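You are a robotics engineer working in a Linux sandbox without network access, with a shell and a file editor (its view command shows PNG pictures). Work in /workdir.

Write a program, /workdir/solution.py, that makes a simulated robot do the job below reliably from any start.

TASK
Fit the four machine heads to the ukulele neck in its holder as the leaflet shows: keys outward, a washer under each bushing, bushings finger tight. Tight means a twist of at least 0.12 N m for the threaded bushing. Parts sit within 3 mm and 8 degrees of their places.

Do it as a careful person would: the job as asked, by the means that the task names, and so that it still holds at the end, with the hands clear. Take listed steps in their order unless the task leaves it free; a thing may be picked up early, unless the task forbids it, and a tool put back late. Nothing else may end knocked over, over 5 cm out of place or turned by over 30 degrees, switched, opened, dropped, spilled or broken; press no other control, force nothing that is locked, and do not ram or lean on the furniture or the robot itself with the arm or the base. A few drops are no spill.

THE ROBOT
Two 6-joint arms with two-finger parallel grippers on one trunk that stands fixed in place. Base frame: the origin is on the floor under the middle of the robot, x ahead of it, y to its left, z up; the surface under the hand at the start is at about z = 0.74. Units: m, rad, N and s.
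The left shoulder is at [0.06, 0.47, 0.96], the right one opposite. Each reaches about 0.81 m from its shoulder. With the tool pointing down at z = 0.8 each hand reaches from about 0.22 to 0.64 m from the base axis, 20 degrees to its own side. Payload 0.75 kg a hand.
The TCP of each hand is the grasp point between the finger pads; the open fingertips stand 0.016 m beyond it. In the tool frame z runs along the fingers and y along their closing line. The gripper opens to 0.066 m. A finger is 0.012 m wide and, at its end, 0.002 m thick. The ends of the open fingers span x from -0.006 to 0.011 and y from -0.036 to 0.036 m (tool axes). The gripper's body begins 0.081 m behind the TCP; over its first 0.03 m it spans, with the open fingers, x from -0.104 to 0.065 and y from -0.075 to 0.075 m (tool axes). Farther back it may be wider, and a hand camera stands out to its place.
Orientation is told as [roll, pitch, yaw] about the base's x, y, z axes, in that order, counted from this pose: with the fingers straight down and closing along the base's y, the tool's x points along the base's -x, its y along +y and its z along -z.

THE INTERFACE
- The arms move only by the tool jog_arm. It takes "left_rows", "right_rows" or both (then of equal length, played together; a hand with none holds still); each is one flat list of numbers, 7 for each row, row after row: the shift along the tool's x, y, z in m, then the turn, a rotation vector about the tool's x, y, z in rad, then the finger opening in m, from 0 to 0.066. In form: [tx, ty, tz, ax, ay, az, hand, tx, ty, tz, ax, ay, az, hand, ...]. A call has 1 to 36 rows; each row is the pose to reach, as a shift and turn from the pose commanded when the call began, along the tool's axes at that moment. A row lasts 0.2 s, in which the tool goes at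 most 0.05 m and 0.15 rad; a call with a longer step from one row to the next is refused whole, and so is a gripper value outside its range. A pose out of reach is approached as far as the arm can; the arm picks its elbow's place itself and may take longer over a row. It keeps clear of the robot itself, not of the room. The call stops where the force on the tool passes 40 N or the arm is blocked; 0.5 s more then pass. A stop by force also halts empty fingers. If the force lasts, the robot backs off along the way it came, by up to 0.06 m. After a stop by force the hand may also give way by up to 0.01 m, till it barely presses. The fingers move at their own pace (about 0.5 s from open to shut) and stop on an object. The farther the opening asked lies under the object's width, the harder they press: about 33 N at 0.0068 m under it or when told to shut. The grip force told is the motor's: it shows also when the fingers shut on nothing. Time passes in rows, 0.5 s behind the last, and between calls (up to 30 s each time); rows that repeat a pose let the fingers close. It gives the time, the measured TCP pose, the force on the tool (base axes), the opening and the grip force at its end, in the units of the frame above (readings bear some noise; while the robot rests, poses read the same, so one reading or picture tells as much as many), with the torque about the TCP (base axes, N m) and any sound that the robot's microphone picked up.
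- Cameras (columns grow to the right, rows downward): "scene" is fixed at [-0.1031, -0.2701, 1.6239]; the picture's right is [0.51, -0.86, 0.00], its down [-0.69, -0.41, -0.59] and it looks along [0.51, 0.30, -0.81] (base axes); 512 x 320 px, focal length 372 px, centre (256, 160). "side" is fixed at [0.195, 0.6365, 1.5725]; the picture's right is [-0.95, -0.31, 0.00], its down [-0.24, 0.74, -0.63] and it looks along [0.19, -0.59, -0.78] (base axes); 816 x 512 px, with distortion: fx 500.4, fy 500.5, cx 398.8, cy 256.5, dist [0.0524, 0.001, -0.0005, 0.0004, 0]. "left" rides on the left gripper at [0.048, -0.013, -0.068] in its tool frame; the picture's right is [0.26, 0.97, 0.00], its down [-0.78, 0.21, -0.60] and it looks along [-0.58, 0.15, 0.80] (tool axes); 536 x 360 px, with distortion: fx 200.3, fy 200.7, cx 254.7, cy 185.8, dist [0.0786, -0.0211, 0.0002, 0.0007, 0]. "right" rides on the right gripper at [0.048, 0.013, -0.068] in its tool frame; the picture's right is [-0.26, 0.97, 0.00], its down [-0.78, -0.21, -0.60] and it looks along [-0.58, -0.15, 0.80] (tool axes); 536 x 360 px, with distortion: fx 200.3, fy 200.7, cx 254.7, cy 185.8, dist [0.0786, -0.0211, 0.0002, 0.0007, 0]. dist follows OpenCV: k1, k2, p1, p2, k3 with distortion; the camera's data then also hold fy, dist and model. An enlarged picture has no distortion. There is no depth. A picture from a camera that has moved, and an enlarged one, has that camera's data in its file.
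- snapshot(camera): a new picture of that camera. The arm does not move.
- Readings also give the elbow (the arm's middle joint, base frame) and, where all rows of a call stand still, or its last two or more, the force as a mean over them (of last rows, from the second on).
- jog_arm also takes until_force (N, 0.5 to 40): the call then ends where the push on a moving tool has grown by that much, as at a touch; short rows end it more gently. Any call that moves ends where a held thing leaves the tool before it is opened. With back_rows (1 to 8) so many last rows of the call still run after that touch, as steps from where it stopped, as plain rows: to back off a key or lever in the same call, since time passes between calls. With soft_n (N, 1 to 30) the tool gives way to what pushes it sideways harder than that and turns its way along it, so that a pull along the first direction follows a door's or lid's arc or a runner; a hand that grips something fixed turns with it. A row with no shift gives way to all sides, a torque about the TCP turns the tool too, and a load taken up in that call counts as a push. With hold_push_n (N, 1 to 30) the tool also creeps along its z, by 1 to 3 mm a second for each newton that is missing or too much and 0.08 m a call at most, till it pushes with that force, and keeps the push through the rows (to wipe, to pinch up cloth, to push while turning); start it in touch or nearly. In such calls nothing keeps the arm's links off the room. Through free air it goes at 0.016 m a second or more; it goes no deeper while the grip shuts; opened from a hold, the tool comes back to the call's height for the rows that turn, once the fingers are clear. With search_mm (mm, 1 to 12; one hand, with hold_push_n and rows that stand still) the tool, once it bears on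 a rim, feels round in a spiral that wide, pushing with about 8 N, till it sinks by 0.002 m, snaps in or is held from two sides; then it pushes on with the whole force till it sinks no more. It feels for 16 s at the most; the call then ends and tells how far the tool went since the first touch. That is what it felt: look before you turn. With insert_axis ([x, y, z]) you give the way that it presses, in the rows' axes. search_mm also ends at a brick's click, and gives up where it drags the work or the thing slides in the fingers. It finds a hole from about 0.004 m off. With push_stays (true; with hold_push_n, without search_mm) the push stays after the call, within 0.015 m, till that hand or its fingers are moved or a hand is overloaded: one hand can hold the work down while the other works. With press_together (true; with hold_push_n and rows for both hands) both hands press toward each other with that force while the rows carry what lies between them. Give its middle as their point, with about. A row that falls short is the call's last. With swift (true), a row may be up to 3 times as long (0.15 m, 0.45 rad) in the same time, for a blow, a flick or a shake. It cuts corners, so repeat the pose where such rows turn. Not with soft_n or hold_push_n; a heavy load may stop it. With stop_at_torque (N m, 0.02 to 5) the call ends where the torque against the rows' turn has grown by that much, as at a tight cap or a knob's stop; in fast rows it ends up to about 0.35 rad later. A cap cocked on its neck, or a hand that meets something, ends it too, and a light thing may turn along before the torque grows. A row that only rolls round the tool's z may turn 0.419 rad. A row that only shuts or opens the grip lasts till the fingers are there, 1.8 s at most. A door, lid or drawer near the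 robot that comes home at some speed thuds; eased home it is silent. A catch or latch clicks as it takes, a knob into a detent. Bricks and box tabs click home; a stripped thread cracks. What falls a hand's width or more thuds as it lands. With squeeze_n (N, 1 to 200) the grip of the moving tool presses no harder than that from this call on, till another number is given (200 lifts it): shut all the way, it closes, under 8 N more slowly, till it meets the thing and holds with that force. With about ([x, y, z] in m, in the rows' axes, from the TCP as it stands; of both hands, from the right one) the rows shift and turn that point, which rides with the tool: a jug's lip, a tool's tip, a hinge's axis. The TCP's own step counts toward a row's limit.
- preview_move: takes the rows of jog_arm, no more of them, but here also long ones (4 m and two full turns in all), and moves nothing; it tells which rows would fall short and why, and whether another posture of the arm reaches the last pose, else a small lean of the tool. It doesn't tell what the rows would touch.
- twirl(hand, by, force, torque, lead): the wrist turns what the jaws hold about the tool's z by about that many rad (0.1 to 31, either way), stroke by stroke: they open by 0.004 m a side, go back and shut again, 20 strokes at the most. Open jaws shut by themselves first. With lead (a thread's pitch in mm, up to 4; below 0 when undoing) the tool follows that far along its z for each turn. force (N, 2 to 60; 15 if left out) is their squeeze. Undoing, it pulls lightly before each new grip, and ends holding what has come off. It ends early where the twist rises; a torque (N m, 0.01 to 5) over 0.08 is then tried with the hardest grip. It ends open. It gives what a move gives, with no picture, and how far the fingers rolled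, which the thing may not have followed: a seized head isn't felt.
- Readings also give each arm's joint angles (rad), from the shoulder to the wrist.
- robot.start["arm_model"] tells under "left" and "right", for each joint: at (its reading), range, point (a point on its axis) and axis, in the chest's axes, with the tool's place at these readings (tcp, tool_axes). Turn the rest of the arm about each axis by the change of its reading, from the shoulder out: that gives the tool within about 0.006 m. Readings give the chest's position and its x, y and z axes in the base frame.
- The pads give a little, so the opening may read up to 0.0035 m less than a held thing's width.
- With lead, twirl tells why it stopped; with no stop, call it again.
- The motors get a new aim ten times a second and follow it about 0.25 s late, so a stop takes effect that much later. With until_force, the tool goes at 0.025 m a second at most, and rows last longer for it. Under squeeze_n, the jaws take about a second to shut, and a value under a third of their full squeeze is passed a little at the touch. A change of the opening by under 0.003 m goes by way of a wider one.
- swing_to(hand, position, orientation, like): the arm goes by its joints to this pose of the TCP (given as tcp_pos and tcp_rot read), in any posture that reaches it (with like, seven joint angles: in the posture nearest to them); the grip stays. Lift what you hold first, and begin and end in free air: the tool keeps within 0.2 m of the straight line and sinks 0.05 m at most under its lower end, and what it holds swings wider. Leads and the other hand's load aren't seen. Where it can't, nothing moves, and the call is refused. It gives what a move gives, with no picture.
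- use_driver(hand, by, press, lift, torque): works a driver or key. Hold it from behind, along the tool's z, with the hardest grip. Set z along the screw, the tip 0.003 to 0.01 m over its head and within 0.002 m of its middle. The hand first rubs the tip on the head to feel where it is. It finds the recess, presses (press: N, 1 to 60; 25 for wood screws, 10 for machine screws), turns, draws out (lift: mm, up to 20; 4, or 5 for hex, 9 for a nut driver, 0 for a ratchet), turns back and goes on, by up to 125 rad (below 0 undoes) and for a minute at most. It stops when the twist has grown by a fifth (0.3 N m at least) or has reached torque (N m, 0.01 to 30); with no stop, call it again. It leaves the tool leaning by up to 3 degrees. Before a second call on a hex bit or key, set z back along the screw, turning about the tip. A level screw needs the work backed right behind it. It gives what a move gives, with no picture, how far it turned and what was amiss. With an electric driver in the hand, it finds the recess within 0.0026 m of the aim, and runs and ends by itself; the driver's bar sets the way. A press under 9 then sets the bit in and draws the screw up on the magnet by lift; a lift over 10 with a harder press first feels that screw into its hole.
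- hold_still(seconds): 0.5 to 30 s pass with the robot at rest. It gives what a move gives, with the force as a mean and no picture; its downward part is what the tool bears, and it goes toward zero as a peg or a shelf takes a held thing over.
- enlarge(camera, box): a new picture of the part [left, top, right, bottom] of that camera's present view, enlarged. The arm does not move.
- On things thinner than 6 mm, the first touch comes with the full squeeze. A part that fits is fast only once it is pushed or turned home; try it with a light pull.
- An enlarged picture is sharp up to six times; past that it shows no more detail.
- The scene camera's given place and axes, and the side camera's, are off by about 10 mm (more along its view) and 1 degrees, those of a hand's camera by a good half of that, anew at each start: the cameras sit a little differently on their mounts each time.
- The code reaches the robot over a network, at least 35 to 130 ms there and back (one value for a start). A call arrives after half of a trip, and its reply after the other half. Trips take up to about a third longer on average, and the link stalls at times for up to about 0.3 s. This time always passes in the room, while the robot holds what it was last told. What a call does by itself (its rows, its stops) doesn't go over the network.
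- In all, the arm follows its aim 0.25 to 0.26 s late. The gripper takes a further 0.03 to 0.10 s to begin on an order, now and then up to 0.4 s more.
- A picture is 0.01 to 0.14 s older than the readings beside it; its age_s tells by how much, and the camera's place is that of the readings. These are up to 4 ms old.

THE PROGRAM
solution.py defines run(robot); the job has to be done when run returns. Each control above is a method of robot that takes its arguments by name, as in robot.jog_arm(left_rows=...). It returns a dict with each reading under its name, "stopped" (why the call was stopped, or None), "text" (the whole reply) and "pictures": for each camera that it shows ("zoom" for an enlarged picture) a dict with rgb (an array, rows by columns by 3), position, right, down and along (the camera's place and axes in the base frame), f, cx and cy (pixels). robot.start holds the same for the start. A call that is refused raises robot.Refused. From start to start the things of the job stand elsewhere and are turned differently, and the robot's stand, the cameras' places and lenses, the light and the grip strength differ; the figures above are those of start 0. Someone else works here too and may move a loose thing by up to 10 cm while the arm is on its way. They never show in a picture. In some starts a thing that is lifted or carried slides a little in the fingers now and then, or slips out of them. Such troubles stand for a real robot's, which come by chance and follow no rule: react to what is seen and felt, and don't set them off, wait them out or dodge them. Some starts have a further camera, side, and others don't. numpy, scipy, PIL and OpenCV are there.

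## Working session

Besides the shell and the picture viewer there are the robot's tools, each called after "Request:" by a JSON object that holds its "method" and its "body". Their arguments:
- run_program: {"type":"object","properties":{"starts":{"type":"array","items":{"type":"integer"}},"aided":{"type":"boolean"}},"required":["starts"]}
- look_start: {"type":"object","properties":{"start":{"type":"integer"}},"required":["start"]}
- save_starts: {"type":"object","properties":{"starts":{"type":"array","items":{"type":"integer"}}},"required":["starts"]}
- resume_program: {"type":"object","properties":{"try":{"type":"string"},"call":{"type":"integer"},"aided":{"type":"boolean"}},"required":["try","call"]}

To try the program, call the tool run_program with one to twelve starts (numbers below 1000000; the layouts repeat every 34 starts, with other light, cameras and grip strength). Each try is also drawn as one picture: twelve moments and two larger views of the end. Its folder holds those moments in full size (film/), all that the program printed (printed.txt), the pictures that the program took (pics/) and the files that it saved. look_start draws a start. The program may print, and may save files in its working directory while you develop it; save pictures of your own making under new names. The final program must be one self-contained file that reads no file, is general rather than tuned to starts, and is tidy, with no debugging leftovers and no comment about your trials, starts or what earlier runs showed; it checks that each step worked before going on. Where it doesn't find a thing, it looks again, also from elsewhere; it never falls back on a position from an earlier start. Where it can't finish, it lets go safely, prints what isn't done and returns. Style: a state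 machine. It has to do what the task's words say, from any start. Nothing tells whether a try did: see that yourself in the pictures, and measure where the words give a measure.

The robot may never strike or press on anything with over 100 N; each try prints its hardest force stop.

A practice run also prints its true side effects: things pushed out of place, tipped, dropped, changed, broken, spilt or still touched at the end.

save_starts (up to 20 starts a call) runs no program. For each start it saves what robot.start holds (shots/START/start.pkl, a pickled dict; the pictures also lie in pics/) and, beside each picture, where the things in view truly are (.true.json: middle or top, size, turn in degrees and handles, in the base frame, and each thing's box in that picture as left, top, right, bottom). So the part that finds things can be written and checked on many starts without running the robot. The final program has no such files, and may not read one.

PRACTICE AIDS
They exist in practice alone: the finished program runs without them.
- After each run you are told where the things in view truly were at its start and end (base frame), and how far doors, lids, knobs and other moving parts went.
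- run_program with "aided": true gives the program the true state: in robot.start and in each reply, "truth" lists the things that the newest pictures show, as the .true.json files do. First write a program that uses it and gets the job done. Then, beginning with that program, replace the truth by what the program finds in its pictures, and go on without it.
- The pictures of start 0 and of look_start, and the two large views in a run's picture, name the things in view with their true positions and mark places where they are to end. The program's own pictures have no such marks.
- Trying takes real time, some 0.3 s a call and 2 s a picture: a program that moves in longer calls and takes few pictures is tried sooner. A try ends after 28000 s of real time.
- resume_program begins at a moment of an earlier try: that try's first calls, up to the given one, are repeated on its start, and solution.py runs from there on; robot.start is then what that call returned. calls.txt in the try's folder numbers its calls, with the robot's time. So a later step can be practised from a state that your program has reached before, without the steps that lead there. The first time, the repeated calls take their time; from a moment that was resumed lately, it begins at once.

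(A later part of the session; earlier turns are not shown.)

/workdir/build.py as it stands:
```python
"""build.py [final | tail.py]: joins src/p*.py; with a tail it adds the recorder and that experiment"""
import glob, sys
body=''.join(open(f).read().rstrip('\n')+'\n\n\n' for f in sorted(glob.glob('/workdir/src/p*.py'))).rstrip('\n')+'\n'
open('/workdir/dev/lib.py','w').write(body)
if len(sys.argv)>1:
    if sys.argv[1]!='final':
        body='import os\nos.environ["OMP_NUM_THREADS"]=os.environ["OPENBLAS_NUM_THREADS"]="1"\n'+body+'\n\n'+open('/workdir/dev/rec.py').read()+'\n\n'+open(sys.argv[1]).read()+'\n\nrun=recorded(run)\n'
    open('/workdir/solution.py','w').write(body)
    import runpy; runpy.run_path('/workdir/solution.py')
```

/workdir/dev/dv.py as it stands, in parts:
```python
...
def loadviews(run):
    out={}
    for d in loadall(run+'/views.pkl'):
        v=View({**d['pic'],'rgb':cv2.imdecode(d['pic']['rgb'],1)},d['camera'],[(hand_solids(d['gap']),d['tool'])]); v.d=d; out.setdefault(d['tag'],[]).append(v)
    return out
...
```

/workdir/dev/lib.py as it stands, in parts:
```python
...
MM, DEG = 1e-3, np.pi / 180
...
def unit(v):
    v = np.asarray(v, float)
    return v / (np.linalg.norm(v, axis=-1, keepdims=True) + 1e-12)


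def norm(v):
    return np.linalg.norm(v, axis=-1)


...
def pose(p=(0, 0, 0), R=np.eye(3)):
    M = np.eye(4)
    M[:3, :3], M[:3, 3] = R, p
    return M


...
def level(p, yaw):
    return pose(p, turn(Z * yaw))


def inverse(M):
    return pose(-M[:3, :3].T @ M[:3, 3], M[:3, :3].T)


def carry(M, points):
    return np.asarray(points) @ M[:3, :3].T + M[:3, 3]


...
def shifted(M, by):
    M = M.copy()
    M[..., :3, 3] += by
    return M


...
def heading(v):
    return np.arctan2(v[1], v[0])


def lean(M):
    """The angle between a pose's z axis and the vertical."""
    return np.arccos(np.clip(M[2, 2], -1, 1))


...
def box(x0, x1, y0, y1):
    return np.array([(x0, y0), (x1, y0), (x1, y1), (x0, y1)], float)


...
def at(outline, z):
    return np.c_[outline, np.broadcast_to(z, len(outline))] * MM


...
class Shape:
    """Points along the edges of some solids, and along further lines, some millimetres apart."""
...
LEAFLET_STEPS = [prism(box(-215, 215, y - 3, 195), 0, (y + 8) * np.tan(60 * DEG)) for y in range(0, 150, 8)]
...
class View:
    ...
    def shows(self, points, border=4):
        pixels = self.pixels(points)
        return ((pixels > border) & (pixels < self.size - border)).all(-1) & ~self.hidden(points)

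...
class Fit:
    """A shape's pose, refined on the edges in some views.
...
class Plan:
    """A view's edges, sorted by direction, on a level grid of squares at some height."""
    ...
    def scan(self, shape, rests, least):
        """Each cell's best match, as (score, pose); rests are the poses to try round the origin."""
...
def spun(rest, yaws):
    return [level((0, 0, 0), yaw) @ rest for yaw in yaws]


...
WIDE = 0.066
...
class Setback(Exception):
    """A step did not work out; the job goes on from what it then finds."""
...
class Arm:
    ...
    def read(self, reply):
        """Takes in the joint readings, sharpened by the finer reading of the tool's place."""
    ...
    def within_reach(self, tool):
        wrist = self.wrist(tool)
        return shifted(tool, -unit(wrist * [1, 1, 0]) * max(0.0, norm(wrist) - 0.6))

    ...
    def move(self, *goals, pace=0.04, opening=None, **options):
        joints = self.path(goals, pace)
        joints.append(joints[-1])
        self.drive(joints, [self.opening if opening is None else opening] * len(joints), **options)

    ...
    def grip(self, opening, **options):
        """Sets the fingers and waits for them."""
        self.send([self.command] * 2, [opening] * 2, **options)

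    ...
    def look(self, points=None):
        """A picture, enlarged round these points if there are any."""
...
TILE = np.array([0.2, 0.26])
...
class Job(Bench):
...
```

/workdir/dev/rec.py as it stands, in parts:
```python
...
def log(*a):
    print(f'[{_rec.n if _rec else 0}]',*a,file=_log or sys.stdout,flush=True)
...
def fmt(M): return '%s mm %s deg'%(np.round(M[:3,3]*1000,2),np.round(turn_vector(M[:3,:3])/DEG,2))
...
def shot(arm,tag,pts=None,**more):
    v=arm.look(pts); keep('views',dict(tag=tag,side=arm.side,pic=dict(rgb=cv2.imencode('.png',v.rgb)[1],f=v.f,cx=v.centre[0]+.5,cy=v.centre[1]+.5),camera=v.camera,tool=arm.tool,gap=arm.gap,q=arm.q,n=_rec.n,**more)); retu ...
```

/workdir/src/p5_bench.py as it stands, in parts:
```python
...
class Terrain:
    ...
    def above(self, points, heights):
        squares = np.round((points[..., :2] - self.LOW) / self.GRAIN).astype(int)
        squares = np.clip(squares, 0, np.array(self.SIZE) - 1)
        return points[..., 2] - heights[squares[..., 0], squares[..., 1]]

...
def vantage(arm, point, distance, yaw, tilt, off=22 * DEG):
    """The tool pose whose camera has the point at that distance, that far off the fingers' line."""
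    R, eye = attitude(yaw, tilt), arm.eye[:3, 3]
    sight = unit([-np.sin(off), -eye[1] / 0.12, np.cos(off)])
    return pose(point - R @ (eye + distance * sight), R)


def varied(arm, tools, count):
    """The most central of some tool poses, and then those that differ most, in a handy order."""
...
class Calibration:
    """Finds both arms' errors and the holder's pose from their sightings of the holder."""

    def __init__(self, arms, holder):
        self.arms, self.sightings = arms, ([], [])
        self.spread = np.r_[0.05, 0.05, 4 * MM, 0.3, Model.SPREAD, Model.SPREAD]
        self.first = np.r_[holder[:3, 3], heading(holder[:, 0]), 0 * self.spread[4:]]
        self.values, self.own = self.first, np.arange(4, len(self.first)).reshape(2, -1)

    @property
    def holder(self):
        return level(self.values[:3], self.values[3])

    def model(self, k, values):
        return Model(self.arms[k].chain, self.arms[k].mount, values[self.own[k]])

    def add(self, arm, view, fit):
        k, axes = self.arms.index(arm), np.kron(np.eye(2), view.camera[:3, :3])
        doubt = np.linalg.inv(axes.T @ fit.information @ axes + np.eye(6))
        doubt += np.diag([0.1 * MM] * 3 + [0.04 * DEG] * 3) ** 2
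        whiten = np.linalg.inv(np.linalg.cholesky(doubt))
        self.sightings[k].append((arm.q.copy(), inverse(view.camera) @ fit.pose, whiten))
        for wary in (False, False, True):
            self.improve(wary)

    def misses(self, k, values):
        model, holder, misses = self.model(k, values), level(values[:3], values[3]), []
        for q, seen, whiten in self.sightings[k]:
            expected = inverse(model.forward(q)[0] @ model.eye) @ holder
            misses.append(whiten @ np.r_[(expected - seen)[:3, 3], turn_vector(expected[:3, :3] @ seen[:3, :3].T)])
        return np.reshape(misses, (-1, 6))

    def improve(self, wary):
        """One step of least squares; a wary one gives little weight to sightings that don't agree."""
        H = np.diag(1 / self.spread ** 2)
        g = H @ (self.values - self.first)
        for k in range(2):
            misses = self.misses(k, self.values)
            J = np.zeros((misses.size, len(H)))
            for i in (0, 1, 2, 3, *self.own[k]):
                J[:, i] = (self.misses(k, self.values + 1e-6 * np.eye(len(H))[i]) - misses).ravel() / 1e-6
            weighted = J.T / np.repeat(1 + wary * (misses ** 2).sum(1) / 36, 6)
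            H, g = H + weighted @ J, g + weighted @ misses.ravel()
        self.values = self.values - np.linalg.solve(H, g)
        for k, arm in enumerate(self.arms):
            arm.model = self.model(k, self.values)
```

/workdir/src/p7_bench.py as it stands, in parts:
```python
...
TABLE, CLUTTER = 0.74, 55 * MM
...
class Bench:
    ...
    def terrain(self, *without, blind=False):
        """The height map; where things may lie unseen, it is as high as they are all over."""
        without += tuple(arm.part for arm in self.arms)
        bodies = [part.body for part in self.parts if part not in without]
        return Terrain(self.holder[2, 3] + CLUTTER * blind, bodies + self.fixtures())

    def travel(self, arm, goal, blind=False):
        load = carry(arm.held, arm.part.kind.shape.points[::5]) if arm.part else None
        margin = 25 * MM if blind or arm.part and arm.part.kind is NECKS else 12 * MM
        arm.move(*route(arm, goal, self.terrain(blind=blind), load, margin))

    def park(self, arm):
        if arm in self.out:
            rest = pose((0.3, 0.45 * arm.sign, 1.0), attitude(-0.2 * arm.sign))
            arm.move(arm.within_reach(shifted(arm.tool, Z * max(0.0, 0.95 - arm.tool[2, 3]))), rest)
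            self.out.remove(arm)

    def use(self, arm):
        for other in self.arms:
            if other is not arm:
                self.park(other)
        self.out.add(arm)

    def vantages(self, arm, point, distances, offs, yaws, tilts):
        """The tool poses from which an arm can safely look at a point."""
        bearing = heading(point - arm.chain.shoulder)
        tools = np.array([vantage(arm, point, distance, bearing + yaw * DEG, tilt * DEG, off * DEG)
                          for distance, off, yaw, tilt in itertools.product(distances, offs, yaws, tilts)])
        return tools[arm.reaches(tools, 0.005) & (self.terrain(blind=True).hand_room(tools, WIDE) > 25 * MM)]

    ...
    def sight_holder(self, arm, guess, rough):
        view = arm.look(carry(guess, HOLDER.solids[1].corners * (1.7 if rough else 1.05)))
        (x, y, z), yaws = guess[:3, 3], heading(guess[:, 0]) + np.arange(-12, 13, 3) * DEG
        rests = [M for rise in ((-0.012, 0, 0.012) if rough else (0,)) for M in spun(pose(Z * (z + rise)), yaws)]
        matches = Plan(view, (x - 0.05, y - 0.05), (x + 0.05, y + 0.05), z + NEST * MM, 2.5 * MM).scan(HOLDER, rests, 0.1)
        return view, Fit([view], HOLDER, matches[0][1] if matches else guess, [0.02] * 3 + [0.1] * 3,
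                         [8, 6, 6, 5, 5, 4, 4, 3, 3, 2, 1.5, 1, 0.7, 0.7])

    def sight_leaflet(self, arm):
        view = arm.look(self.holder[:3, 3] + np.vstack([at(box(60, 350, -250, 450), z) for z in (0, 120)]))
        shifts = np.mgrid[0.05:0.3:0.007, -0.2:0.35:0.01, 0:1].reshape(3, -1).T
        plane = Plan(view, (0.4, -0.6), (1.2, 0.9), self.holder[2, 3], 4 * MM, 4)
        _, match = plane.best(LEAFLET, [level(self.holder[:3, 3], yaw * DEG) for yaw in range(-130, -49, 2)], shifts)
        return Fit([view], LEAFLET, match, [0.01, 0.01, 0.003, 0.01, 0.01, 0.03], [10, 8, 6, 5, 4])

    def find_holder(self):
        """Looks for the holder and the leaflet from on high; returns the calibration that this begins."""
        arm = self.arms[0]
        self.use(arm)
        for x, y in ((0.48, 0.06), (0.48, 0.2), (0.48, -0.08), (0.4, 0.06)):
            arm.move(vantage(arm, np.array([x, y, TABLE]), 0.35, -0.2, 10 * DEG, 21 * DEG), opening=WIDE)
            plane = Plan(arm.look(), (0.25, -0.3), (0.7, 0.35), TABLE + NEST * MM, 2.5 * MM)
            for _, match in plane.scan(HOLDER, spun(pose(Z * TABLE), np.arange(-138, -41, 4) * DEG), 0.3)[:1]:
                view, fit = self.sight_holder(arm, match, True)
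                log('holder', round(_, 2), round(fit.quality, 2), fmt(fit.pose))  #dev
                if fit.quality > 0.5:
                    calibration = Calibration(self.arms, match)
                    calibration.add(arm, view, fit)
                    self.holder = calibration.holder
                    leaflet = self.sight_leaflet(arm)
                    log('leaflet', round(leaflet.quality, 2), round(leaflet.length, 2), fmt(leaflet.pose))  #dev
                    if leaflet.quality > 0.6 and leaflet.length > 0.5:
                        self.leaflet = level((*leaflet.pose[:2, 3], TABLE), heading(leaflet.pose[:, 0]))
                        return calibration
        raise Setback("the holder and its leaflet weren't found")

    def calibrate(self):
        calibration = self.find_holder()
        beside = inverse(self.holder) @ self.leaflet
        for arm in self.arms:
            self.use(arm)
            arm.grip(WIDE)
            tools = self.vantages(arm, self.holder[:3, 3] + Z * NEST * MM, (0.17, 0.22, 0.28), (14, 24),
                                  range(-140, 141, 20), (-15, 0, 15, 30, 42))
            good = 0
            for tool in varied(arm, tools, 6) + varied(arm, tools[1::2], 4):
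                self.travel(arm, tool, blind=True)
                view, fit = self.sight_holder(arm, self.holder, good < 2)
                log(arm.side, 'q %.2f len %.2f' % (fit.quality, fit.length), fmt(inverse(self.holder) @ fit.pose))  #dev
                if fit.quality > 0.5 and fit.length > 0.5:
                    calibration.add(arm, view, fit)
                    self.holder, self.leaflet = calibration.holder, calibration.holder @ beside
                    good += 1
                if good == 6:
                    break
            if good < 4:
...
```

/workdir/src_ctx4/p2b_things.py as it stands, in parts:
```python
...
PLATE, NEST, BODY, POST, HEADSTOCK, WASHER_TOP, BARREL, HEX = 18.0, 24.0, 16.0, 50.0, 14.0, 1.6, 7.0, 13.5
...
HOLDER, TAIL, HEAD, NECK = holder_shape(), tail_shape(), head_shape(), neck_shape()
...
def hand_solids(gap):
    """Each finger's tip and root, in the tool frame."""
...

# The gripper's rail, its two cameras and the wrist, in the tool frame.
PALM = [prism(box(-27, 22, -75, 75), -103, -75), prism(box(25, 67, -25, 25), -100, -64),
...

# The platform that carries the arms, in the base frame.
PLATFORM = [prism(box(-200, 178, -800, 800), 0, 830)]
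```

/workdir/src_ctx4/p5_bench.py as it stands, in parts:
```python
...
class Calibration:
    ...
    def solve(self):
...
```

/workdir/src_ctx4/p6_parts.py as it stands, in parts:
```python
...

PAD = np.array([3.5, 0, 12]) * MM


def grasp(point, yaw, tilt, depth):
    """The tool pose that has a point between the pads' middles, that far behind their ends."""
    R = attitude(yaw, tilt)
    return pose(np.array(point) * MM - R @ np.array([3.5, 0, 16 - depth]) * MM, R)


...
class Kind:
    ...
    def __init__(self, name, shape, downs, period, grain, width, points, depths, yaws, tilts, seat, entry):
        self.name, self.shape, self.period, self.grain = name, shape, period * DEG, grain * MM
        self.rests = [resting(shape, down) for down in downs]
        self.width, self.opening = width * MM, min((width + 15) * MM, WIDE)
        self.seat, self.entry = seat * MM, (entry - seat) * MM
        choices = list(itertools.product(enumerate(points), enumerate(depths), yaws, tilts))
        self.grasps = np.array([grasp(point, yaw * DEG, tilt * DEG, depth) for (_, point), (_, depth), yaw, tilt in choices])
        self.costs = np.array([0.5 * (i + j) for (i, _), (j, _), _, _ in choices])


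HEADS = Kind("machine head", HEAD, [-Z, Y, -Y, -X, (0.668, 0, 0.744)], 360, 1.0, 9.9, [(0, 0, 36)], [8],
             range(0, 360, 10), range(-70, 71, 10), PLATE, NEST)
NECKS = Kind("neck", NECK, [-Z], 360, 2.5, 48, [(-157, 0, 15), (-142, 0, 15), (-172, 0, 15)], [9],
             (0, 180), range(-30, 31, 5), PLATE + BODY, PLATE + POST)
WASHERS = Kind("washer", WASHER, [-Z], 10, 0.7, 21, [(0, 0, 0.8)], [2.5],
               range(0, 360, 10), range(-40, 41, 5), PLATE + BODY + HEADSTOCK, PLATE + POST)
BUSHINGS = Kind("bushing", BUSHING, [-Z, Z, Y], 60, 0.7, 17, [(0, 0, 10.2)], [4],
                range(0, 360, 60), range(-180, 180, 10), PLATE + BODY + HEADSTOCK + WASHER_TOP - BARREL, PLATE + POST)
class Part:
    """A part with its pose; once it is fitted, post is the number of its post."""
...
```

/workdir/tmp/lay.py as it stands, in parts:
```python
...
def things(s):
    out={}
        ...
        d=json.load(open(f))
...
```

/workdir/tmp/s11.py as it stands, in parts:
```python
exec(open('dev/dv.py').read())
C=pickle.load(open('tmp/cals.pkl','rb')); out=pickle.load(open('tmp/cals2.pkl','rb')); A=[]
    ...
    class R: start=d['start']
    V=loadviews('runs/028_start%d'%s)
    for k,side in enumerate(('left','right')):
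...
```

```bash
cd /workdir && python3 - <<'E'
p='src/p5_bench.py'; s=open(p).read()
s=s.replace('''from their sightings of the holder."""''','''from sightings of the holder and of the fingers."""''')
s=s.replace('''        self.arms, self.sightings = arms, ([], [])
''','''        self.arms, self.sightings, self.pads = arms, ([], []), ([], [])
''')
s=s.replace('''        for wary in (False, False, True):
            self.improve(wary)

''','''        self.improve()

    def add_fingers(self, arm, views):
        """Fits the open fingers in the arm's views, which all show them from the same place."""
        for view in views:
            view.camera, view.blockers = arm.eye, []
        fit = Fit(views, Shape(hand_solids(arm.gap)[::2], step=0.7), np.eye(4), [2 * MM] * 3 + [0.2 * DEG] * 3,
                  [3, 3, 2.5, 2, 1.5, 1, 0.7, 0.5, 0.4])
        log('fingers', round(fit.quality, 2), round(fit.length, 2), (carry(fit.pose, PAD) - PAD) * 1000)  #dev
        if fit.quality > 0.35:
            self.pads[self.arms.index(arm)].append(carry(inverse(arm.eye) @ fit.pose, PAD))
            self.improve()

''')
s=s.replace('''        return np.reshape(misses, (-1, 6))

    def improve(self, wary):
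''','''        misses += [np.r_[(carry(model.eye, pad) - PAD) / (0.1 * MM), 0, 0, 0] for pad in self.pads[k]]
        return np.reshape(misses, (-1, 6))

    def improve(self):
        for wary in (False, False, True):
            self.step(wary)
        for k, arm in enumerate(self.arms):
            arm.model = self.model(k, self.values)

    def step(self, wary):
''')
s=s.replace('''        self.values = self.values - np.linalg.solve(H, g)
        for k, arm in enumerate(self.arms):
            arm.model = self.model(k, self.values)
''','''        self.values = self.values - np.linalg.solve(H, g)
''')
open(p,'w').write(s)
p='src/p6_parts.py'; s=open(p).read()
s=s.replace('''PAD = np.array([3.5, 0, 12]) * MM


''','''
''').replace('''---

\ndef grasp''','''---


def grasp''')
open(p,'w').write(s)
p='src/p2b_things.py'; s=open(p).read()
s=s.replace('''# The gripper's rail''','''# The point between the pads' ends that hovering steers, in the tool frame.
PAD = np.array([3.5, 0, 12]) * MM
# The gripper's rail''').replace(''']


# The platform''',''']
# The platform''')
open(p,'w').write(s)
p='src/p7_bench.py'; s=open(p).read()
a=s.index('    def find_holder(self):')
s=s[:a]+'''    def find_holder(self):
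        """Looks for the holder and the leaflet from on high; returns the calibration that this begins."""
        arm = self.arms[0]
        self.use(arm)

        def face(point, yaw):
            arm.move(arm.within_reach(vantage(arm, point, 0.35, yaw, 12 * DEG, 19 * DEG)), opening=WIDE)

        for x, y, yaw in ((0.48, 0.06, -0.3), (0.46, -0.06, -0.6), (0.48, 0.2, -0.1), (0.4, 0.06, 0.0)):
            face(np.array([x, y, TABLE]), yaw)
            plane = Plan(arm.look(), (0.25, -0.3), (0.7, 0.35), TABLE + NEST * MM, 2.5 * MM)
            for _, match in plane.scan(HOLDER, spun(pose(Z * TABLE), np.arange(-138, -41, 4) * DEG), 0.25)[:1]:
                face(match[:3, 3], yaw)
                view, fit = self.sight_holder(arm, match, True)
                log('holder', round(_, 2), round(fit.quality, 2), fmt(fit.pose))  #dev
                if fit.quality > 0.4:
                    calibration = Calibration(self.arms, match)
                    calibration.add(arm, view, fit)
                    self.holder = calibration.holder
                    leaflet = self.sight_leaflet(arm)
                    log('leaflet', round(leaflet.quality, 2), round(leaflet.length, 2), fmt(leaflet.pose))  #dev
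                    if leaflet.quality > 0.55 and leaflet.length > 0.5:
                        self.leaflet = level((*leaflet.pose[:2, 3], TABLE), heading(leaflet.pose[:, 0]))
                        return calibration
        raise Setback("the holder and its leaflet weren't found")

    def calibrate(self):
        calibration = self.find_holder()
        beside = inverse(self.holder) @ self.leaflet
        for arm in self.arms:
            self.use(arm)
            arm.grip(WIDE)
            tools = self.vantages(arm, self.holder[:3, 3] + Z * NEST * MM, (0.17, 0.22, 0.28), (14, 24),
                                  range(-140, 141, 20), (-15, 0, 15, 30, 42))
            views = []
            for tool in varied(arm, tools, 7) + varied(arm, tools[1::2], 4):
                self.travel(arm, tool, blind=True)
                view, fit = self.sight_holder(arm, self.holder, len(views) < 2)
                log(arm.side, 'q %.2f len %.2f' % (fit.quality, fit.length), fmt(inverse(self.holder) @ fit.pose))  #dev
                if fit.quality > 0.4 and fit.length > 0.5:
                    calibration.add(arm, view, fit)
                    self.holder, self.leaflet = calibration.holder, calibration.holder @ beside
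                    views.append(view)
                if len(views) == 7:
                    break
            if len(views) < 4:
                raise Setback(f"the {arm.side} hand's camera doesn't see the holder well")
            calibration.add_fingers(arm, views)
            self.holder, self.leaflet = calibration.holder, calibration.holder @ beside
        log('chi', [norm(calibration.misses(k, calibration.values)).round(1) for k in (0, 1)], fmt(self.holder), fmt(self.leaflet))  #dev

    # Finding the loose things

    def watch(self, point, slant):
        """Takes a camera high over a point, as nearly as it can at that slant; returns its arm."""
        for arm in self.arms[::-1 if point[1] < 0.1 else 1]:
            tools = self.vantages(arm, point, (0.3,), (12,), range(-75, 76, 15), range(-20, 50, 5))
            if len(tools):
                cameras = tools @ arm.eye
                cost = abs(np.arccos(unit(cameras[:, :3, 3] - point)[:, 2]) - slant) + 0.3 * abs(cameras[:, 0, 0])
                self.use(arm)
                if arm.opening < WIDE:
                    arm.grip(WIDE)
                self.travel(arm, tools[cost.argmin()], blind=True)
                return arm
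        return None

    def ground(self):
        """The height map of what a loose part may lie on."""
        return self.terrain(*(part for part in self.parts if part.post is None and part.kind is not NECKS))

    def spot(self, view, kind, middle, half, rests, floors=(0.0,)):
        """The good fits of a kind of part in a patch of the table; floors are the heights to scan at."""
        ground, eye, fits = self.ground(), view.camera[:3, 3], []
        levels = np.unique(ground.heights[ground.heights < ground.table + 0.06])
        core = kind.shape.middle + 0.7 * (kind.shape.points[::3] - kind.shape.middle)
        for floor in ground.table + np.array(floors):
            plane = Plan(view, middle[:2] - half, middle[:2] + half, floor + kind.shape.middle[2], kind.grain, kind.pad)
            for score, match in plane.scan(kind.shape, [shifted(rest, Z * floor) for rest in rests], kind.least)[:6]:
                ray = (eye - match[:3, 3]) / (eye[2] - match[2, 3])
                points = carry(match, core)
                points[:, 2] = carry(match, kind.shape.points[::3])[:, 2]
                for rise in levels[abs(levels - floor) < 0.03] - floor:
                    if abs(ground.above(points + ray * rise, ground.heights).min()) < 1.5 * MM:
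                        fits.append(kind.fit(view, shifted(match, ray * rise)))
                        fits[-1].score = score  #dev
        return sorted(fits, key=lambda fit: -fit.quality)
'''
open(p,'w').write(s)
E
cat > dev/e12.py <<'E'
def run(robot):
    job=Job(robot); job.calibrate(); z=job.holder[2,3]
    more=dict(holder=job.holder,leaflet=job.leaflet)
    for y in (-0.16,0.2):
        arm=job.watch(np.array([0.3,y,z]),12*DEG); shot(arm,'wide',**more)
    P=np.mgrid[0.19:0.78:0.02,-0.38:0.34:0.02,z:z+1].reshape(3,-1).T
    P=P[job.terrain().above(P,job.terrain().heights)>-0.03]
    half=np.array([0.07,0.11]); near=np.array([0.3,0.2,z])
    while len(P):
        inside=(abs(P[:,None,:2]-P[:,:2])<half+0.005).all(2)
        first=norm(P-near).argmin(); k=(inside.sum(1)*inside[first]).argmax(); point=P[inside[k]].mean(0); near=point
        arm=job.watch(point,12*DEG)
        if arm is None: log('no vantage',point); P=P[~inside[k]]; continue
        v=shot(arm,'tile',point+at(box(-85,85,-125,125),10),point=point,**more)
        seen=(v.shows(P+Z*0.01,25)&(abs(P-point)[:,:2]<half+0.04).all(1))|(norm(P-point)<0.03); seen[first]|=seen.sum()<3
        P=P[~seen]; log('tile',point,arm.side,round(v.f),seen.sum(),len(P),robot.last['time'])
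    for a in job.arms: job.park(a)
E
python3 build.py dev/e12.py
```

```text
(no output)
```

Request:
{"method": "run_program", "body": {"starts": [2,3,4,15,16,40,43,53]}}

```text
start 2: the program ran to its end; ended at 104 s after 45 calls; force stops 0; side effects: none; picture: runs/029_start2/film.png
truly, at the start (base frame, m): machine head middle [0.451, -0.13, 0.765], turned 7.0 degrees; machine head middle [0.498, -0.22, 0.765], turned 65.0 degrees; machine head middle [0.562, -0.096, 0.765], turned 85.0 degrees; machine head middle [0.379, -0.238, 0.765], turned 92.0 degrees; bass ukulele neck middle [0.279, 0.185, 0.754], turned -80.0 degrees; washer middle [0.249, -0.141, 0.759], turned -93.0 degrees; washer middle [0.247, -0.186, 0.759], turned -93.0 degrees; washer middle [0.244, -0.231, 0.759], turned -93.0 degrees; washer middle [0.242, -0.276, 0.759], turned -93.0 degrees; threaded bushing middle [0.281, -0.273, 0.757], turned -123.0 degrees; threaded bushing middle [0.449, -0.315, 0.747], turned 50.0 degrees; threaded bushing middle [0.247, -0.076, 0.747], turned 57.0 degrees; threaded bushing middle [0.62, -0.233, 0.747], turned 100.0 degrees; washer board middle [0.27, -0.21, 0.749], turned -93.0 degrees; leaflet middle [0.7, 0.16, 0.873], turned -90.0 degrees
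truly, at the end (base frame, m): machine head middle [0.451, -0.13, 0.765], turned 7.0 degrees; machine head middle [0.498, -0.22, 0.765], turned 65.0 degrees; machine head middle [0.562, -0.096, 0.765], turned 85.0 degrees; machine head middle [0.379, -0.238, 0.765], turned 92.0 degrees; bass ukulele neck middle [0.279, 0.185, 0.754], turned -80.0 degrees; washer middle [0.249, -0.141, 0.759], turned -93.0 degrees; washer middle [0.247, -0.186, 0.759], turned -93.0 degrees; washer middle [0.244, -0.231, 0.759], turned -93.0 degrees; washer middle [0.242, -0.276, 0.759], turned -93.0 degrees; threaded bushing middle [0.281, -0.273, 0.757], turned -123.0 degrees; threaded bushing middle [0.449, -0.315, 0.747], turned 50.0 degrees; threaded bushing middle [0.247, -0.076, 0.747], turned 57.0 degrees; threaded bushing middle [0.62, -0.233, 0.747], turned 100.0 degrees; washer board middle [0.27, -0.21, 0.749], turned -93.0 degrees
EXC KeyError('time')

start 3: the program ran to its end; ended at 91 s after 44 calls; force stops 0; side effects: none; picture: runs/029_start3/film.png
truly, at the start (base frame, m): machine head middle [0.395, -0.065, 0.765], turned 102.0 degrees; machine head middle [0.56, -0.092, 0.765], turned 151.0 degrees; machine head middle [0.457, -0.135, 0.765], turned 111.0 degrees; machine head middle [0.419, -0.217, 0.765], turned 43.0 degrees; bass ukulele neck middle [0.267, 0.272, 0.754], turned -83.0 degrees; washer middle [0.265, -0.083, 0.759], turned -90.0 degrees; washer middle [0.265, -0.128, 0.759], turned -90.0 degrees; washer middle [0.265, -0.173, 0.759], turned -90.0 degrees; washer middle [0.265, -0.218, 0.759], turned -90.0 degrees; threaded bushing middle [0.391, -0.124, 0.749], turned -108.0 degrees; threaded bushing middle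 [0.503, -0.059, 0.747], turned -141.0 degrees; threaded bushing middle [0.21, -0.13, 0.747], turned -22.0 degrees; threaded bushing middle [0.498, -0.228, 0.747], turned 106.0 degrees; washer board middle [0.29, -0.15, 0.749], turned -90.0 degrees; leaflet middle [0.733, 0.086, 0.873], turned -98.0 degrees
truly, at the end (base frame, m): machine head middle [0.395, -0.065, 0.765], turned 102.0 degrees; machine head middle [0.56, -0.092, 0.765], turned 151.0 degrees; machine head middle [0.457, -0.135, 0.765], turned 111.0 degrees; machine head middle [0.419, -0.217, 0.765], turned 43.0 degrees; bass ukulele neck middle [0.267, 0.272, 0.754], turned -83.0 degrees; washer middle [0.265, -0.083, 0.759], turned -90.0 degrees; washer middle [0.265, -0.128, 0.759], turned -90.0 degrees; washer middle [0.265, -0.173, 0.759], turned -90.0 degrees; washer middle [0.265, -0.218, 0.759], turned -90.0 degrees; threaded bushing middle [0.391, -0.124, 0.749], turned -108.0 degrees; threaded bushing middle [0.503, -0.059, 0.747], turned -141.0 degrees; threaded bushing middle [0.21, -0.13, 0.747], turned -22.0 degrees; threaded bushing middle [0.498, -0.228, 0.747], turned 106.0 degrees; washer board middle [0.29, -0.15, 0.749], turned -90.0 degrees; leaflet middle [0.733, 0.086, 0.873], turned -98.0 degrees
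EXC KeyError('time')

start 4: the program ran to its end; ended at 89 s after 44 calls; force stops 0; side effects: none; picture: runs/029_start4/film.png
truly, at the start (base frame, m): machine head middle [0.471, -0.087, 0.765], turned -32.0 degrees; machine head middle [0.652, -0.115, 0.765], turned -52.0 degrees; machine head middle [0.202, 0.054, 0.765], turned -176.0 degrees; machine head middle [0.551, -0.13, 0.765], turned 23.0 degrees; bass ukulele neck middle [0.309, 0.264, 0.754], turned -99.0 degrees; washer middle [0.265, -0.083, 0.759], turned -90.0 degrees; washer middle [0.265, -0.128, 0.759], turned -90.0 degrees; washer middle [0.265, -0.173, 0.759], turned -90.0 degrees; washer middle [0.265, -0.218, 0.759], turned -90.0 degrees; threaded bushing middle [0.248, 0.002, 0.747], turned 178.0 degrees; threaded bushing middle [0.432, -0.046, 0.747], turned 109.0 degrees; threaded bushing middle [0.397, -0.088, 0.747], turned 89.0 degrees; threaded bushing middle [0.335, -0.007, 0.747], turned 103.0 degrees; washer board middle [0.29, -0.15, 0.749], turned -90.0 degrees; leaflet middle [0.709, 0.209, 0.873], turned -106.0 degrees; control knob middle [0.35, 0.55, 0.758], turned -90.0 degrees
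truly, at the end (base frame, m): machine head middle [0.471, -0.087, 0.765], turned -32.0 degrees; machine head middle [0.652, -0.115, 0.765], turned -52.0 degrees; machine head middle [0.202, 0.054, 0.765], turned -176.0 degrees; machine head middle [0.551, -0.13, 0.765], turned 23.0 degrees; bass ukulele neck middle [0.309, 0.264, 0.754], turned -99.0 degrees; washer middle [0.265, -0.083, 0.759], turned -90.0 degrees; washer middle [0.265, -0.128, 0.759], turned -90.0 degrees; washer middle [0.265, -0.173, 0.759], turned -90.0 degrees; washer middle [0.265, -0.218, 0.759], turned -90.0 degrees; threaded bushing middle [0.248, 0.002, 0.747], turned 178.0 degrees; threaded bushing middle [0.432, -0.046, 0.747], turned 109.0 degrees; threaded bushing middle [0.397, -0.088, 0.747], turned 89.0 degrees; threaded bushing middle [0.335, -0.007, 0.747], turned 103.0 degrees; washer board middle [0.29, -0.15, 0.749], turned -90.0 degrees
EXC KeyError('time')

start 15: the program ran to its end; ended at 89 s after 44 calls; force stops 0; side effects: none; picture: runs/029_start15/film.png
truly, at the start (base frame, m): machine head middle [0.496, -0.059, 0.765], turned 126.0 degrees; machine head middle [0.617, -0.064, 0.765], turned -58.0 degrees; machine head middle [0.462, -0.164, 0.765], turned -64.0 degrees; machine head middle [0.595, -0.147, 0.765], turned 112.0 degrees; bass ukulele neck middle [0.347, 0.258, 0.754], turned -87.0 degrees; washer middle [0.315, -0.083, 0.759], turned -90.0 degrees; washer middle [0.315, -0.128, 0.759], turned -90.0 degrees; washer middle [0.315, -0.173, 0.759], turned -90.0 degrees; washer middle [0.315, -0.218, 0.759], turned -90.0 degrees; threaded bushing middle [0.545, -0.231, 0.747], turned -118.0 degrees; threaded bushing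 middle [0.423, -0.058, 0.747], turned -137.0 degrees; threaded bushing middle [0.471, -0.253, 0.747], turned -77.0 degrees; threaded bushing middle [0.425, -0.213, 0.747], turned 115.0 degrees; washer board middle [0.34, -0.15, 0.749], turned -90.0 degrees
truly, at the end (base frame, m): machine head middle [0.496, -0.059, 0.765], turned 126.0 degrees; machine head middle [0.617, -0.064, 0.765], turned -58.0 degrees; machine head middle [0.462, -0.164, 0.765], turned -64.0 degrees; machine head middle [0.595, -0.147, 0.765], turned 112.0 degrees; bass ukulele neck middle [0.347, 0.258, 0.754], turned -87.0 degrees; washer middle [0.315, -0.083, 0.759], turned -90.0 degrees; washer middle [0.315, -0.128, 0.759], turned -90.0 degrees; washer middle [0.315, -0.173, 0.759], turned -90.0 degrees; washer middle [0.315, -0.218, 0.759], turned -90.0 degrees; threaded bushing middle [0.545, -0.231, 0.747], turned -118.0 degrees; threaded bushing middle [0.423, -0.058, 0.747], turned -137.0 degrees; threaded bushing middle [0.471, -0.253, 0.747], turned -77.0 degrees; threaded bushing middle [0.425, -0.213, 0.747], turned 115.0 degrees; washer board middle [0.34, -0.15, 0.749], turned -90.0 degrees
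EXC KeyError('time')

start 16: the program ran to its end; ended at 89 s after 45 calls; force stops 0; side effects: none; picture: runs/029_start16/film.png
truly, at the start (base frame, m): machine head middle [0.49, -0.242, 0.765], turned 25.0 degrees; machine head middle [0.507, -0.155, 0.765], turned -176.0 degrees; machine head middle [0.442, -0.32, 0.765], turned 130.0 degrees; machine head middle [0.7, -0.191, 0.765], turned 33.0 degrees; bass ukulele neck middle [0.347, 0.102, 0.754], turned -88.0 degrees; washer middle [0.315, -0.183, 0.759], turned -90.0 degrees; washer middle [0.315, -0.228, 0.759], turned -90.0 degrees; washer middle [0.315, -0.273, 0.759], turned -90.0 degrees; washer middle [0.315, -0.318, 0.759], turned -90.0 degrees; threaded bushing middle [0.253, -0.099, 0.747], turned 15.0 degrees; threaded bushing middle [0.742, -0.261, 0.747], turned 165.0 degrees; threaded bushing middle [0.508, -0.334, 0.747], turned 42.0 degrees; threaded bushing middle [0.432, -0.162, 0.747], turned 114.0 degrees; washer board middle [0.34, -0.25, 0.749], turned -90.0 degrees; leaflet middle [0.766, 0.077, 0.873], turned -92.0 degrees
truly, at the end (base frame, m): machine head middle [0.49, -0.242, 0.765], turned 25.0 degrees; machine head middle [0.507, -0.155, 0.765], turned -176.0 degrees; machine head middle [0.442, -0.32, 0.765], turned 130.0 degrees; machine head middle [0.7, -0.191, 0.765], turned 33.0 degrees; bass ukulele neck middle [0.347, 0.102, 0.754], turned -88.0 degrees; washer middle [0.315, -0.183, 0.759], turned -90.0 degrees; washer middle [0.315, -0.228, 0.759], turned -90.0 degrees; washer middle [0.315, -0.273, 0.759], turned -90.0 degrees; washer middle [0.315, -0.318, 0.759], turned -90.0 degrees; threaded bushing middle [0.253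, -0.099, 0.747], turned 15.0 degrees; threaded bushing middle [0.742, -0.261, 0.747], turned 165.0 degrees; threaded bushing middle [0.508, -0.334, 0.747], turned 42.0 degrees; threaded bushing middle [0.432, -0.162, 0.747], turned 114.0 degrees; washer board middle [0.34, -0.25, 0.749], turned -90.0 degrees; control knob middle [0.33, 0.45, 0.758], turned -90.0 degrees; control knob middle [0.4, 0.45, 0.758], turned -90.0 degrees
EXC KeyError('time')

start 40: the program ran to its end; ended at 100 s after 45 calls; force stops 0; side effects: none; picture: runs/029_start40/film.png
truly, at the start (base frame, m): machine head middle [0.635, -0.206, 0.765], turned -104.0 degrees; machine head middle [0.376, -0.279, 0.765], turned 11.0 degrees; machine head middle [0.42, -0.115, 0.765], turned -50.0 degrees; machine head middle [0.514, -0.139, 0.765], turned -112.0 degrees; bass ukulele neck middle [0.274, 0.182, 0.754], turned -91.0 degrees; washer middle [0.258, -0.112, 0.759], turned -96.0 degrees; washer middle [0.253, -0.157, 0.759], turned -96.0 degrees; washer middle [0.249, -0.202, 0.759], turned -96.0 degrees; washer middle [0.244, -0.246, 0.759], turned -96.0 degrees; threaded bushing middle [0.656, -0.268, 0.747], turned 124.0 degrees; threaded bushing middle [0.356, 0.134, 0.747], turned -52.0 degrees; threaded bushing middle [0.474, -0.198, 0.747], turned 57.0 degrees; threaded bushing middle [0.565, -0.215, 0.747], turned 18.0 degrees; washer board middle [0.276, -0.182, 0.749], turned -96.0 degrees
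truly, at the end (base frame, m): machine head middle [0.635, -0.206, 0.765], turned -104.0 degrees; machine head middle [0.376, -0.279, 0.765], turned 11.0 degrees; machine head middle [0.42, -0.115, 0.765], turned -50.0 degrees; machine head middle [0.514, -0.139, 0.765], turned -112.0 degrees; bass ukulele neck middle [0.274, 0.182, 0.754], turned -91.0 degrees; washer middle [0.258, -0.112, 0.759], turned -96.0 degrees; washer middle [0.253, -0.157, 0.759], turned -96.0 degrees; washer middle [0.249, -0.202, 0.759], turned -96.0 degrees; washer middle [0.244, -0.246, 0.759], turned -96.0 degrees; threaded bushing middle [0.656, -0.268, 0.747], turned 124.0 degrees; threaded bushing middle [0.356, 0.134, 0.747], turned -52.0 degrees; threaded bushing middle [0.474, -0.198, 0.747], turned 57.0 degrees; threaded bushing middle [0.565, -0.215, 0.747], turned 18.0 degrees; washer board middle [0.276, -0.182, 0.749], turned -96.0 degrees
EXC KeyError('time')

start 43: the program ran to its end; ended at 87 s after 44 calls; force stops 0; side effects: none; picture: runs/029_start43/film.png
truly, at the start (base frame, m): machine head middle [0.266, 0.068, 0.765], turned 180.0 degrees; machine head middle [0.462, -0.051, 0.765], turned 126.0 degrees; machine head middle [0.681, -0.184, 0.765], turned -112.0 degrees; machine head middle [0.582, -0.196, 0.765], turned 49.0 degrees; bass ukulele neck middle [0.34, 0.213, 0.754], turned -90.0 degrees; washer middle [0.324, -0.092, 0.759], turned -87.0 degrees; washer middle [0.326, -0.136, 0.759], turned -87.0 degrees; washer middle [0.329, -0.181, 0.759], turned -87.0 degrees; washer middle [0.331, -0.226, 0.759], turned -87.0 degrees; threaded bushing middle [0.483, -0.159, 0.747], turned 179.0 degrees; threaded bushing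 middle [0.423, 0.184, 0.747], turned -112.0 degrees; threaded bushing middle [0.275, -0.147, 0.747], turned 81.0 degrees; threaded bushing middle [0.41, 0.074, 0.747], turned -70.0 degrees; washer board middle [0.352, -0.157, 0.749], turned -87.0 degrees; leaflet middle [0.726, 0.143, 0.873], turned -92.0 degrees; control knob middle [0.4, 0.55, 0.758], turned -90.0 degrees
truly, at the end (base frame, m): machine head middle [0.266, 0.068, 0.765], turned 180.0 degrees; machine head middle [0.462, -0.051, 0.765], turned 126.0 degrees; machine head middle [0.681, -0.184, 0.765], turned -112.0 degrees; machine head middle [0.582, -0.196, 0.765], turned 49.0 degrees; bass ukulele neck middle [0.34, 0.213, 0.754], turned -90.0 degrees; washer middle [0.324, -0.092, 0.759], turned -87.0 degrees; washer middle [0.326, -0.136, 0.759], turned -87.0 degrees; washer middle [0.329, -0.181, 0.759], turned -87.0 degrees; washer middle [0.331, -0.226, 0.759], turned -87.0 degrees; threaded bushing middle [0.483, -0.159, 0.747], turned 179.0 degrees; threaded bushing middle [0.423, 0.184, 0.747], turned -112.0 degrees; threaded bushing middle [0.275, -0.147, 0.747], turned 81.0 degrees; threaded bushing middle [0.41, 0.074, 0.747], turned -70.0 degrees; washer board middle [0.352, -0.157, 0.749], turned -87.0 degrees
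EXC KeyError('time')

start 53: the program ran to its end; ended at 90 s after 44 calls; force stops 0; side effects: none; picture: runs/029_start53/film.png
truly, at the start (base frame, m): machine head middle [0.583, -0.198, 0.765], turned -77.0 degrees; machine head middle [0.42, -0.089, 0.765], turned 107.0 degrees; machine head middle [0.507, -0.126, 0.765], turned -100.0 degrees; machine head middle [0.436, -0.223, 0.765], turned 107.0 degrees; bass ukulele neck middle [0.321, 0.203, 0.754], turned -94.0 degrees; washer middle [0.28, -0.101, 0.759], turned -89.0 degrees; washer middle [0.281, -0.146, 0.759], turned -89.0 degrees; washer middle [0.282, -0.191, 0.759], turned -89.0 degrees; washer middle [0.283, -0.236, 0.759], turned -89.0 degrees; threaded bushing middle [0.609, -0.15, 0.747], turned 79.0 degrees; threaded bushing middle [0.603, -0.029, 0.747], turned -59.0 degrees; threaded bushing middle [0.622, 0.028, 0.747], turned -152.0 degrees; threaded bushing middle [0.406, -0.035, 0.747], turned 168.0 degrees; washer board middle [0.306, -0.168, 0.749], turned -89.0 degrees; leaflet middle [0.769, 0.079, 0.873], turned -90.0 degrees
truly, at the end (base frame, m): machine head middle [0.583, -0.198, 0.765], turned -77.0 degrees; machine head middle [0.42, -0.089, 0.765], turned 107.0 degrees; machine head middle [0.507, -0.126, 0.765], turned -100.0 degrees; machine head middle [0.436, -0.223, 0.765], turned 107.0 degrees; bass ukulele neck middle [0.321, 0.203, 0.754], turned -94.0 degrees; washer middle [0.28, -0.101, 0.759], turned -89.0 degrees; washer middle [0.281, -0.146, 0.759], turned -89.0 degrees; washer middle [0.282, -0.191, 0.759], turned -89.0 degrees; washer middle [0.283, -0.236, 0.759], turned -89.0 degrees; threaded bushing middle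 [0.609, -0.15, 0.747], turned 79.0 degrees; threaded bushing middle [0.603, -0.029, 0.747], turned -59.0 degrees; threaded bushing middle [0.622, 0.028, 0.747], turned -152.0 degrees; threaded bushing middle [0.406, -0.035, 0.747], turned 168.0 degrees; washer board middle [0.306, -0.168, 0.749], turned -89.0 degrees
EXC KeyError('time')
```

```bash
cd /workdir && for d in runs/029_*; do grep -h -E "holder|leaflet|fingers|end" $d/log.txt | grep -v File | cut -d' ' -f2-4 | tr '\n' ' '; echo; grep -h chi $d/log.txt | cut -c1-150; done
python3 - <<'E'
p='src/p6_parts.py'; s=open(p).read()
s=s.replace('''        self.costs = np.array([0.5 * (i + j) for (i, _), (j, _), _, _ in choices])
''','''        self.costs = np.array([0.5 * (i + j) for (i, _), (j, _), _, _ in choices])
        self.least, self.pad = 0.2, 200 if shape.size > 0.1 else 90
        step = min(4 * self.grain / shape.size, 15 * DEG)
        self.lies = [M for rest in self.rests for M in spun(rest, np.arange(0, self.period if abs(rest[2, 2]) > 0.99 else 2 * np.pi, step))]

    def fit(self, view, guess):
        return Fit([view], self.shape, guess, [2 * MM, 2 * MM, 0.5 * MM, 0.004, 0.004, 0.15],
                   np.array([2.5, 2, 1.5, 1.2, 1, 0.7]) * self.grain / MM)
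''')
open(p,'w').write(s)
E
cat > tmp/s12.py <<'E'
exec(open('dev/dv.py').read())
from lay import things
NAME={'machine head':HEADS,'threaded bushing':BUSHINGS,'washer':WASHERS}
print([len(k.lies) for k in (HEADS,NECKS,WASHERS,BUSHINGS)])
R={k:([],[]) for k in NAME.values()}; t0=time.time(); n=0
for s in map(int,sys.argv[1:]):
    V=loadviews('runs/028_start%d'%s); T=things(s%34); job=Job.__new__(Job); job.arms=[]; job.parts=[]; d=V['tile'][0].d
    job.holder,job.leaflet=d['holder'],d['leaflet']; z=job.holder[2,3]
    t=[t for t in T if t['name']=='washer board'][0]; job.board=level((*t['centre'][:2],z),t['yaw']*DEG)
    t=[t for t in T if 'neck' in t['name']][0]; job.parts=[Part(NECKS,level((*t['centre'][:2],z),t['yaw']*DEG)@pose((0.156,0,0)))]
    for v in V['tile']:
        v.blockers.append((LEAFLET_STEPS[::3],job.leaflet)); n+=1
        for name,kind in NAME.items():
            for f in job.spot(v,kind,v.d['tile'].mean(0),TILE/2+0.01,kind.lies):
                c=carry(f.pose,kind.shape.middle); e=min(norm(c[:2]-t['centre'][:2]) for t in T if t['name']==name)
                R[kind][int(e>0.008)].append((round(f.score,2),round(f.quality,2),round(f.length*1000),round(lean(f.pose)/DEG),s,np.round(c*1000).astype(int).tolist()))
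print((time.time()-t0)/n)
for k,(a,b) in R.items():
    print(k.name,len(a),len(b)); print('  true',*[str(x).replace('np.float64','') for x in sorted(a,key=lambda x:x[1])[:8]]); print('  false',*[str(x).replace('np.float64','') for x in sorted(b,key=lambda x:-x[1])[:8]])
E
python3 tmp/s12.py 3 4 15 52
```

```text
holder 0.86 0.67 leaflet 0.82 1.44 fingers 0.7 1.22 fingers 0.57 1.58 end; real 82 
[37] chi [array([5.3, 3.1, 6. , 2.4, 3.2, 4. , 3.8, 2.6, 0.9]), array([3.1, 1.9, 2.3, 2.6, 2.8, 3.1, 1.7, 0.6])] [509.71  63.45 740.91] mm [  0.     0
holder 0.48 0.6 leaflet 0.83 1.19 fingers 0.52 1.6 fingers 0.62 1.34 end; real 70 
[37] chi [array([2.4, 3.1, 2.8, 1.6, 4.2, 2.4, 2.7, 2.2, 1.8]), array([5.8, 1.4, 0.8, 1.8, 2.1, 2.8, 8.5, 1.9])] [507.52 -22.89 740.75] mm [  0.     0
holder 0.92 0.59 leaflet 0.85 1.23 fingers 0.66 1.22 fingers 0.61 1.49 end; real 93 
[37] chi [array([4.9, 2.1, 3.6, 1.4, 3. , 5.7, 2.2, 2. , 0.2]), array([6.1, 0.9, 0.9, 1.9, 2.4, 0.5, 1.5, 0.9])] [449.53  19.55 739.49] mm [  0.     0
holder 0.88 0.66 leaflet 0.93 1.46 fingers 0.71 1.26 fingers 0.59 1.72 end; real 73 
[37] chi [array([2.6, 2.2, 3. , 2.9, 2. , 1.1, 2.2, 2.8, 0.9]), array([4.6, 0.7, 1.2, 2.1, 3.1, 2.3, 2.8, 0.8])] [456.77  61.54 740.12] mm [  0.     0
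holder 0.73 0.63 leaflet 0.78 1.02 fingers 0.61 1.08 fingers 0.66 1.13 end; real 83 
[37] chi [array([1.9, 3.9, 5.6, 1.5, 1.2, 2.2, 5.8, 4.4, 2. ]), array([6.5, 1.9, 2. , 1.7, 2.2, 2.9, 1.5, 0.7])] [450.48  70.25 740.76] mm [  0.     0
holder 1.0 0.63 leaflet 0.9 1.23 fingers 0.7 1.23 fingers 0.58 1.6 end; real 87 
[37] chi [array([3.1, 2.2, 5.1, 3.1, 1.2, 4.1, 2.1, 5.1, 1. ]), array([6.7, 3.5, 2.3, 1.9, 2.6, 2.4, 2.8, 0.2])] [456.11  17.76 739.9 ] mm [  0.     0
holder 0.87 0.65 leaflet 0.81 1.29 fingers 0.72 1.33 fingers 0.64 1.59 end; real 69 
[37] chi [array([2.5, 1.8, 3.7, 1.8, 2.6, 5.4, 2.5, 2.2, 0.9]), array([4.3, 6.1, 1.9, 3.2, 3.3, 2.6, 1.5, 0.1])] [507.9   77.13 740.12] mm [  0.     0
holder 0.85 0.6 leaflet 0.88 1.43 fingers 0.67 1.43 fingers 0.56 1.73 end; real 70 
[37] chi [array([ 3.5,  2.2,  2.4,  1.8,  1.1, 10.1,  3.3,  1.1,  0.8]), array([2.4, 4.9, 5.4, 5.6, 4.5, 5.6, 2.2, 1.4])] [504.48  67.68 738.84] mm [ 
[315, 142, 1, 37]
1.9424202111032274
machine head 10 215
  true ((0.36), (0.16), 416, 0, 3, [392, -71, 765]) ((0.52), (0.21), 393, 0, 52, [620, -105, 766]) ((0.46), (0.23), 369, 0, 52, [569, -1, 766]) ((0.54), (0.27), 378, 0, 4, [648, -117, 767]) ((0.56), (0.28), 410, 0, 4, [468, -88, 767]) ((0.71), (0.29), 340, 0, 3, [418, -225, 765]) ((0.64), (0.29), 409, 0, 4, [547, -130, 767]) ((0.57), (0.29), 409, 0, 4, [468, -86, 767])
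  false ((0.55), (0.42), 331, 0, 52, [620, -100, 766]) ((0.68), (0.4), 413, 0, 15, [500, -66, 766]) ((0.43), (0.39), 199, 90, 52, [411, 167, 774]) ((0.55), (0.38), 146, 90, 52, [210, -144, 770]) ((0.52), (0.36), 307, 0, 15, [598, -156, 766]) ((0.46), (0.35), 296, 0, 15, [620, -73, 766]) ((0.62), (0.31), 394, 0, 15, [621, -73, 766]) ((0.6), (0.31), 395, 0, 52, [533, -188, 766])
bushing 16 211
  true ((0.68), (0.19), 227, 180, 4, [429, -48, 749]) ((0.53), (0.23), 144, 0, 52, [453, -15, 748]) ((0.65), (0.24), 145, 0, 52, [453, -15, 748]) ((0.61), (0.26), 163, 0, 3, [506, -66, 747]) ((0.62), (0.27), 160, 0, 4, [333, -7, 749]) ((0.78), (0.29), 230, 180, 15, [473, -260, 748]) ((0.62), (0.29), 161, 0, 52, [464, -54, 748]) ((0.53), (0.3), 167, 0, 52, [568, -53, 748])
  false ((0.59), (0.56), 179, 90, 4, [305, 211, 774]) ((0.59), (0.56), 179, 90, 4, [304, 211, 775]) ((0.62), (0.55), 184, 90, 15, [233, -180, 749]) ((0.59), (0.53), 178, 90, 3, [263, 224, 773]) ((0.59), (0.53), 178, 90, 3, [264, 224, 773]) ((0.44), (0.53), 179, 90, 15, [793, -299, 749]) ((0.58), (0.51), 161, 90, 15, [233, -157, 749]) ((0.58), (0.51), 179, 90, 52, [327, 257, 775])
washer 23 173
  true ((0.27), (0.13), 163, 0, 15, [316, -181, 760]) ((0.3), (0.15), 163, 0, 15, [318, -127, 760]) ((0.29), (0.25), 162, 0, 4, [263, -178, 761]) ((0.96), (0.31), 163, 0, 4, [263, -129, 761]) ((0.33), (0.34), 163, 0, 4, [263, -129, 761]) ((0.86), (0.46), 163, 0, 52, [315, -111, 760]) ((1.02), (0.5), 161, 0, 4, [263, -174, 761]) ((0.86), (0.5), 163, 0, 4, [264, -129, 761])
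  false ((0.91), (0.53), 162, 0, 52, [318, -112, 760]) ((0.94), (0.48), 162, 0, 52, [327, -156, 760]) ((0.6), (0.32), 163, 0, 52, [568, 99, 760]) ((0.65), (0.31), 163, 0, 52, [448, 97, 760]) ((0.7), (0.3), 153, 0, 15, [427, -220, 742]) ((0.41), (0.29), 162, 0, 52, [373, 179, 756]) ((0.41), (0.29), 162, 0, 52, [373, 178, 755]) ((0.43), (0.29), 162, 0, 52, [373, 179, 756])
```

```bash
cd /workdir && sed -i "s/,robot.last\['time'\])/)/" dev/e12.py && python3 build.py dev/e12.py
```

```text
(no output)
```

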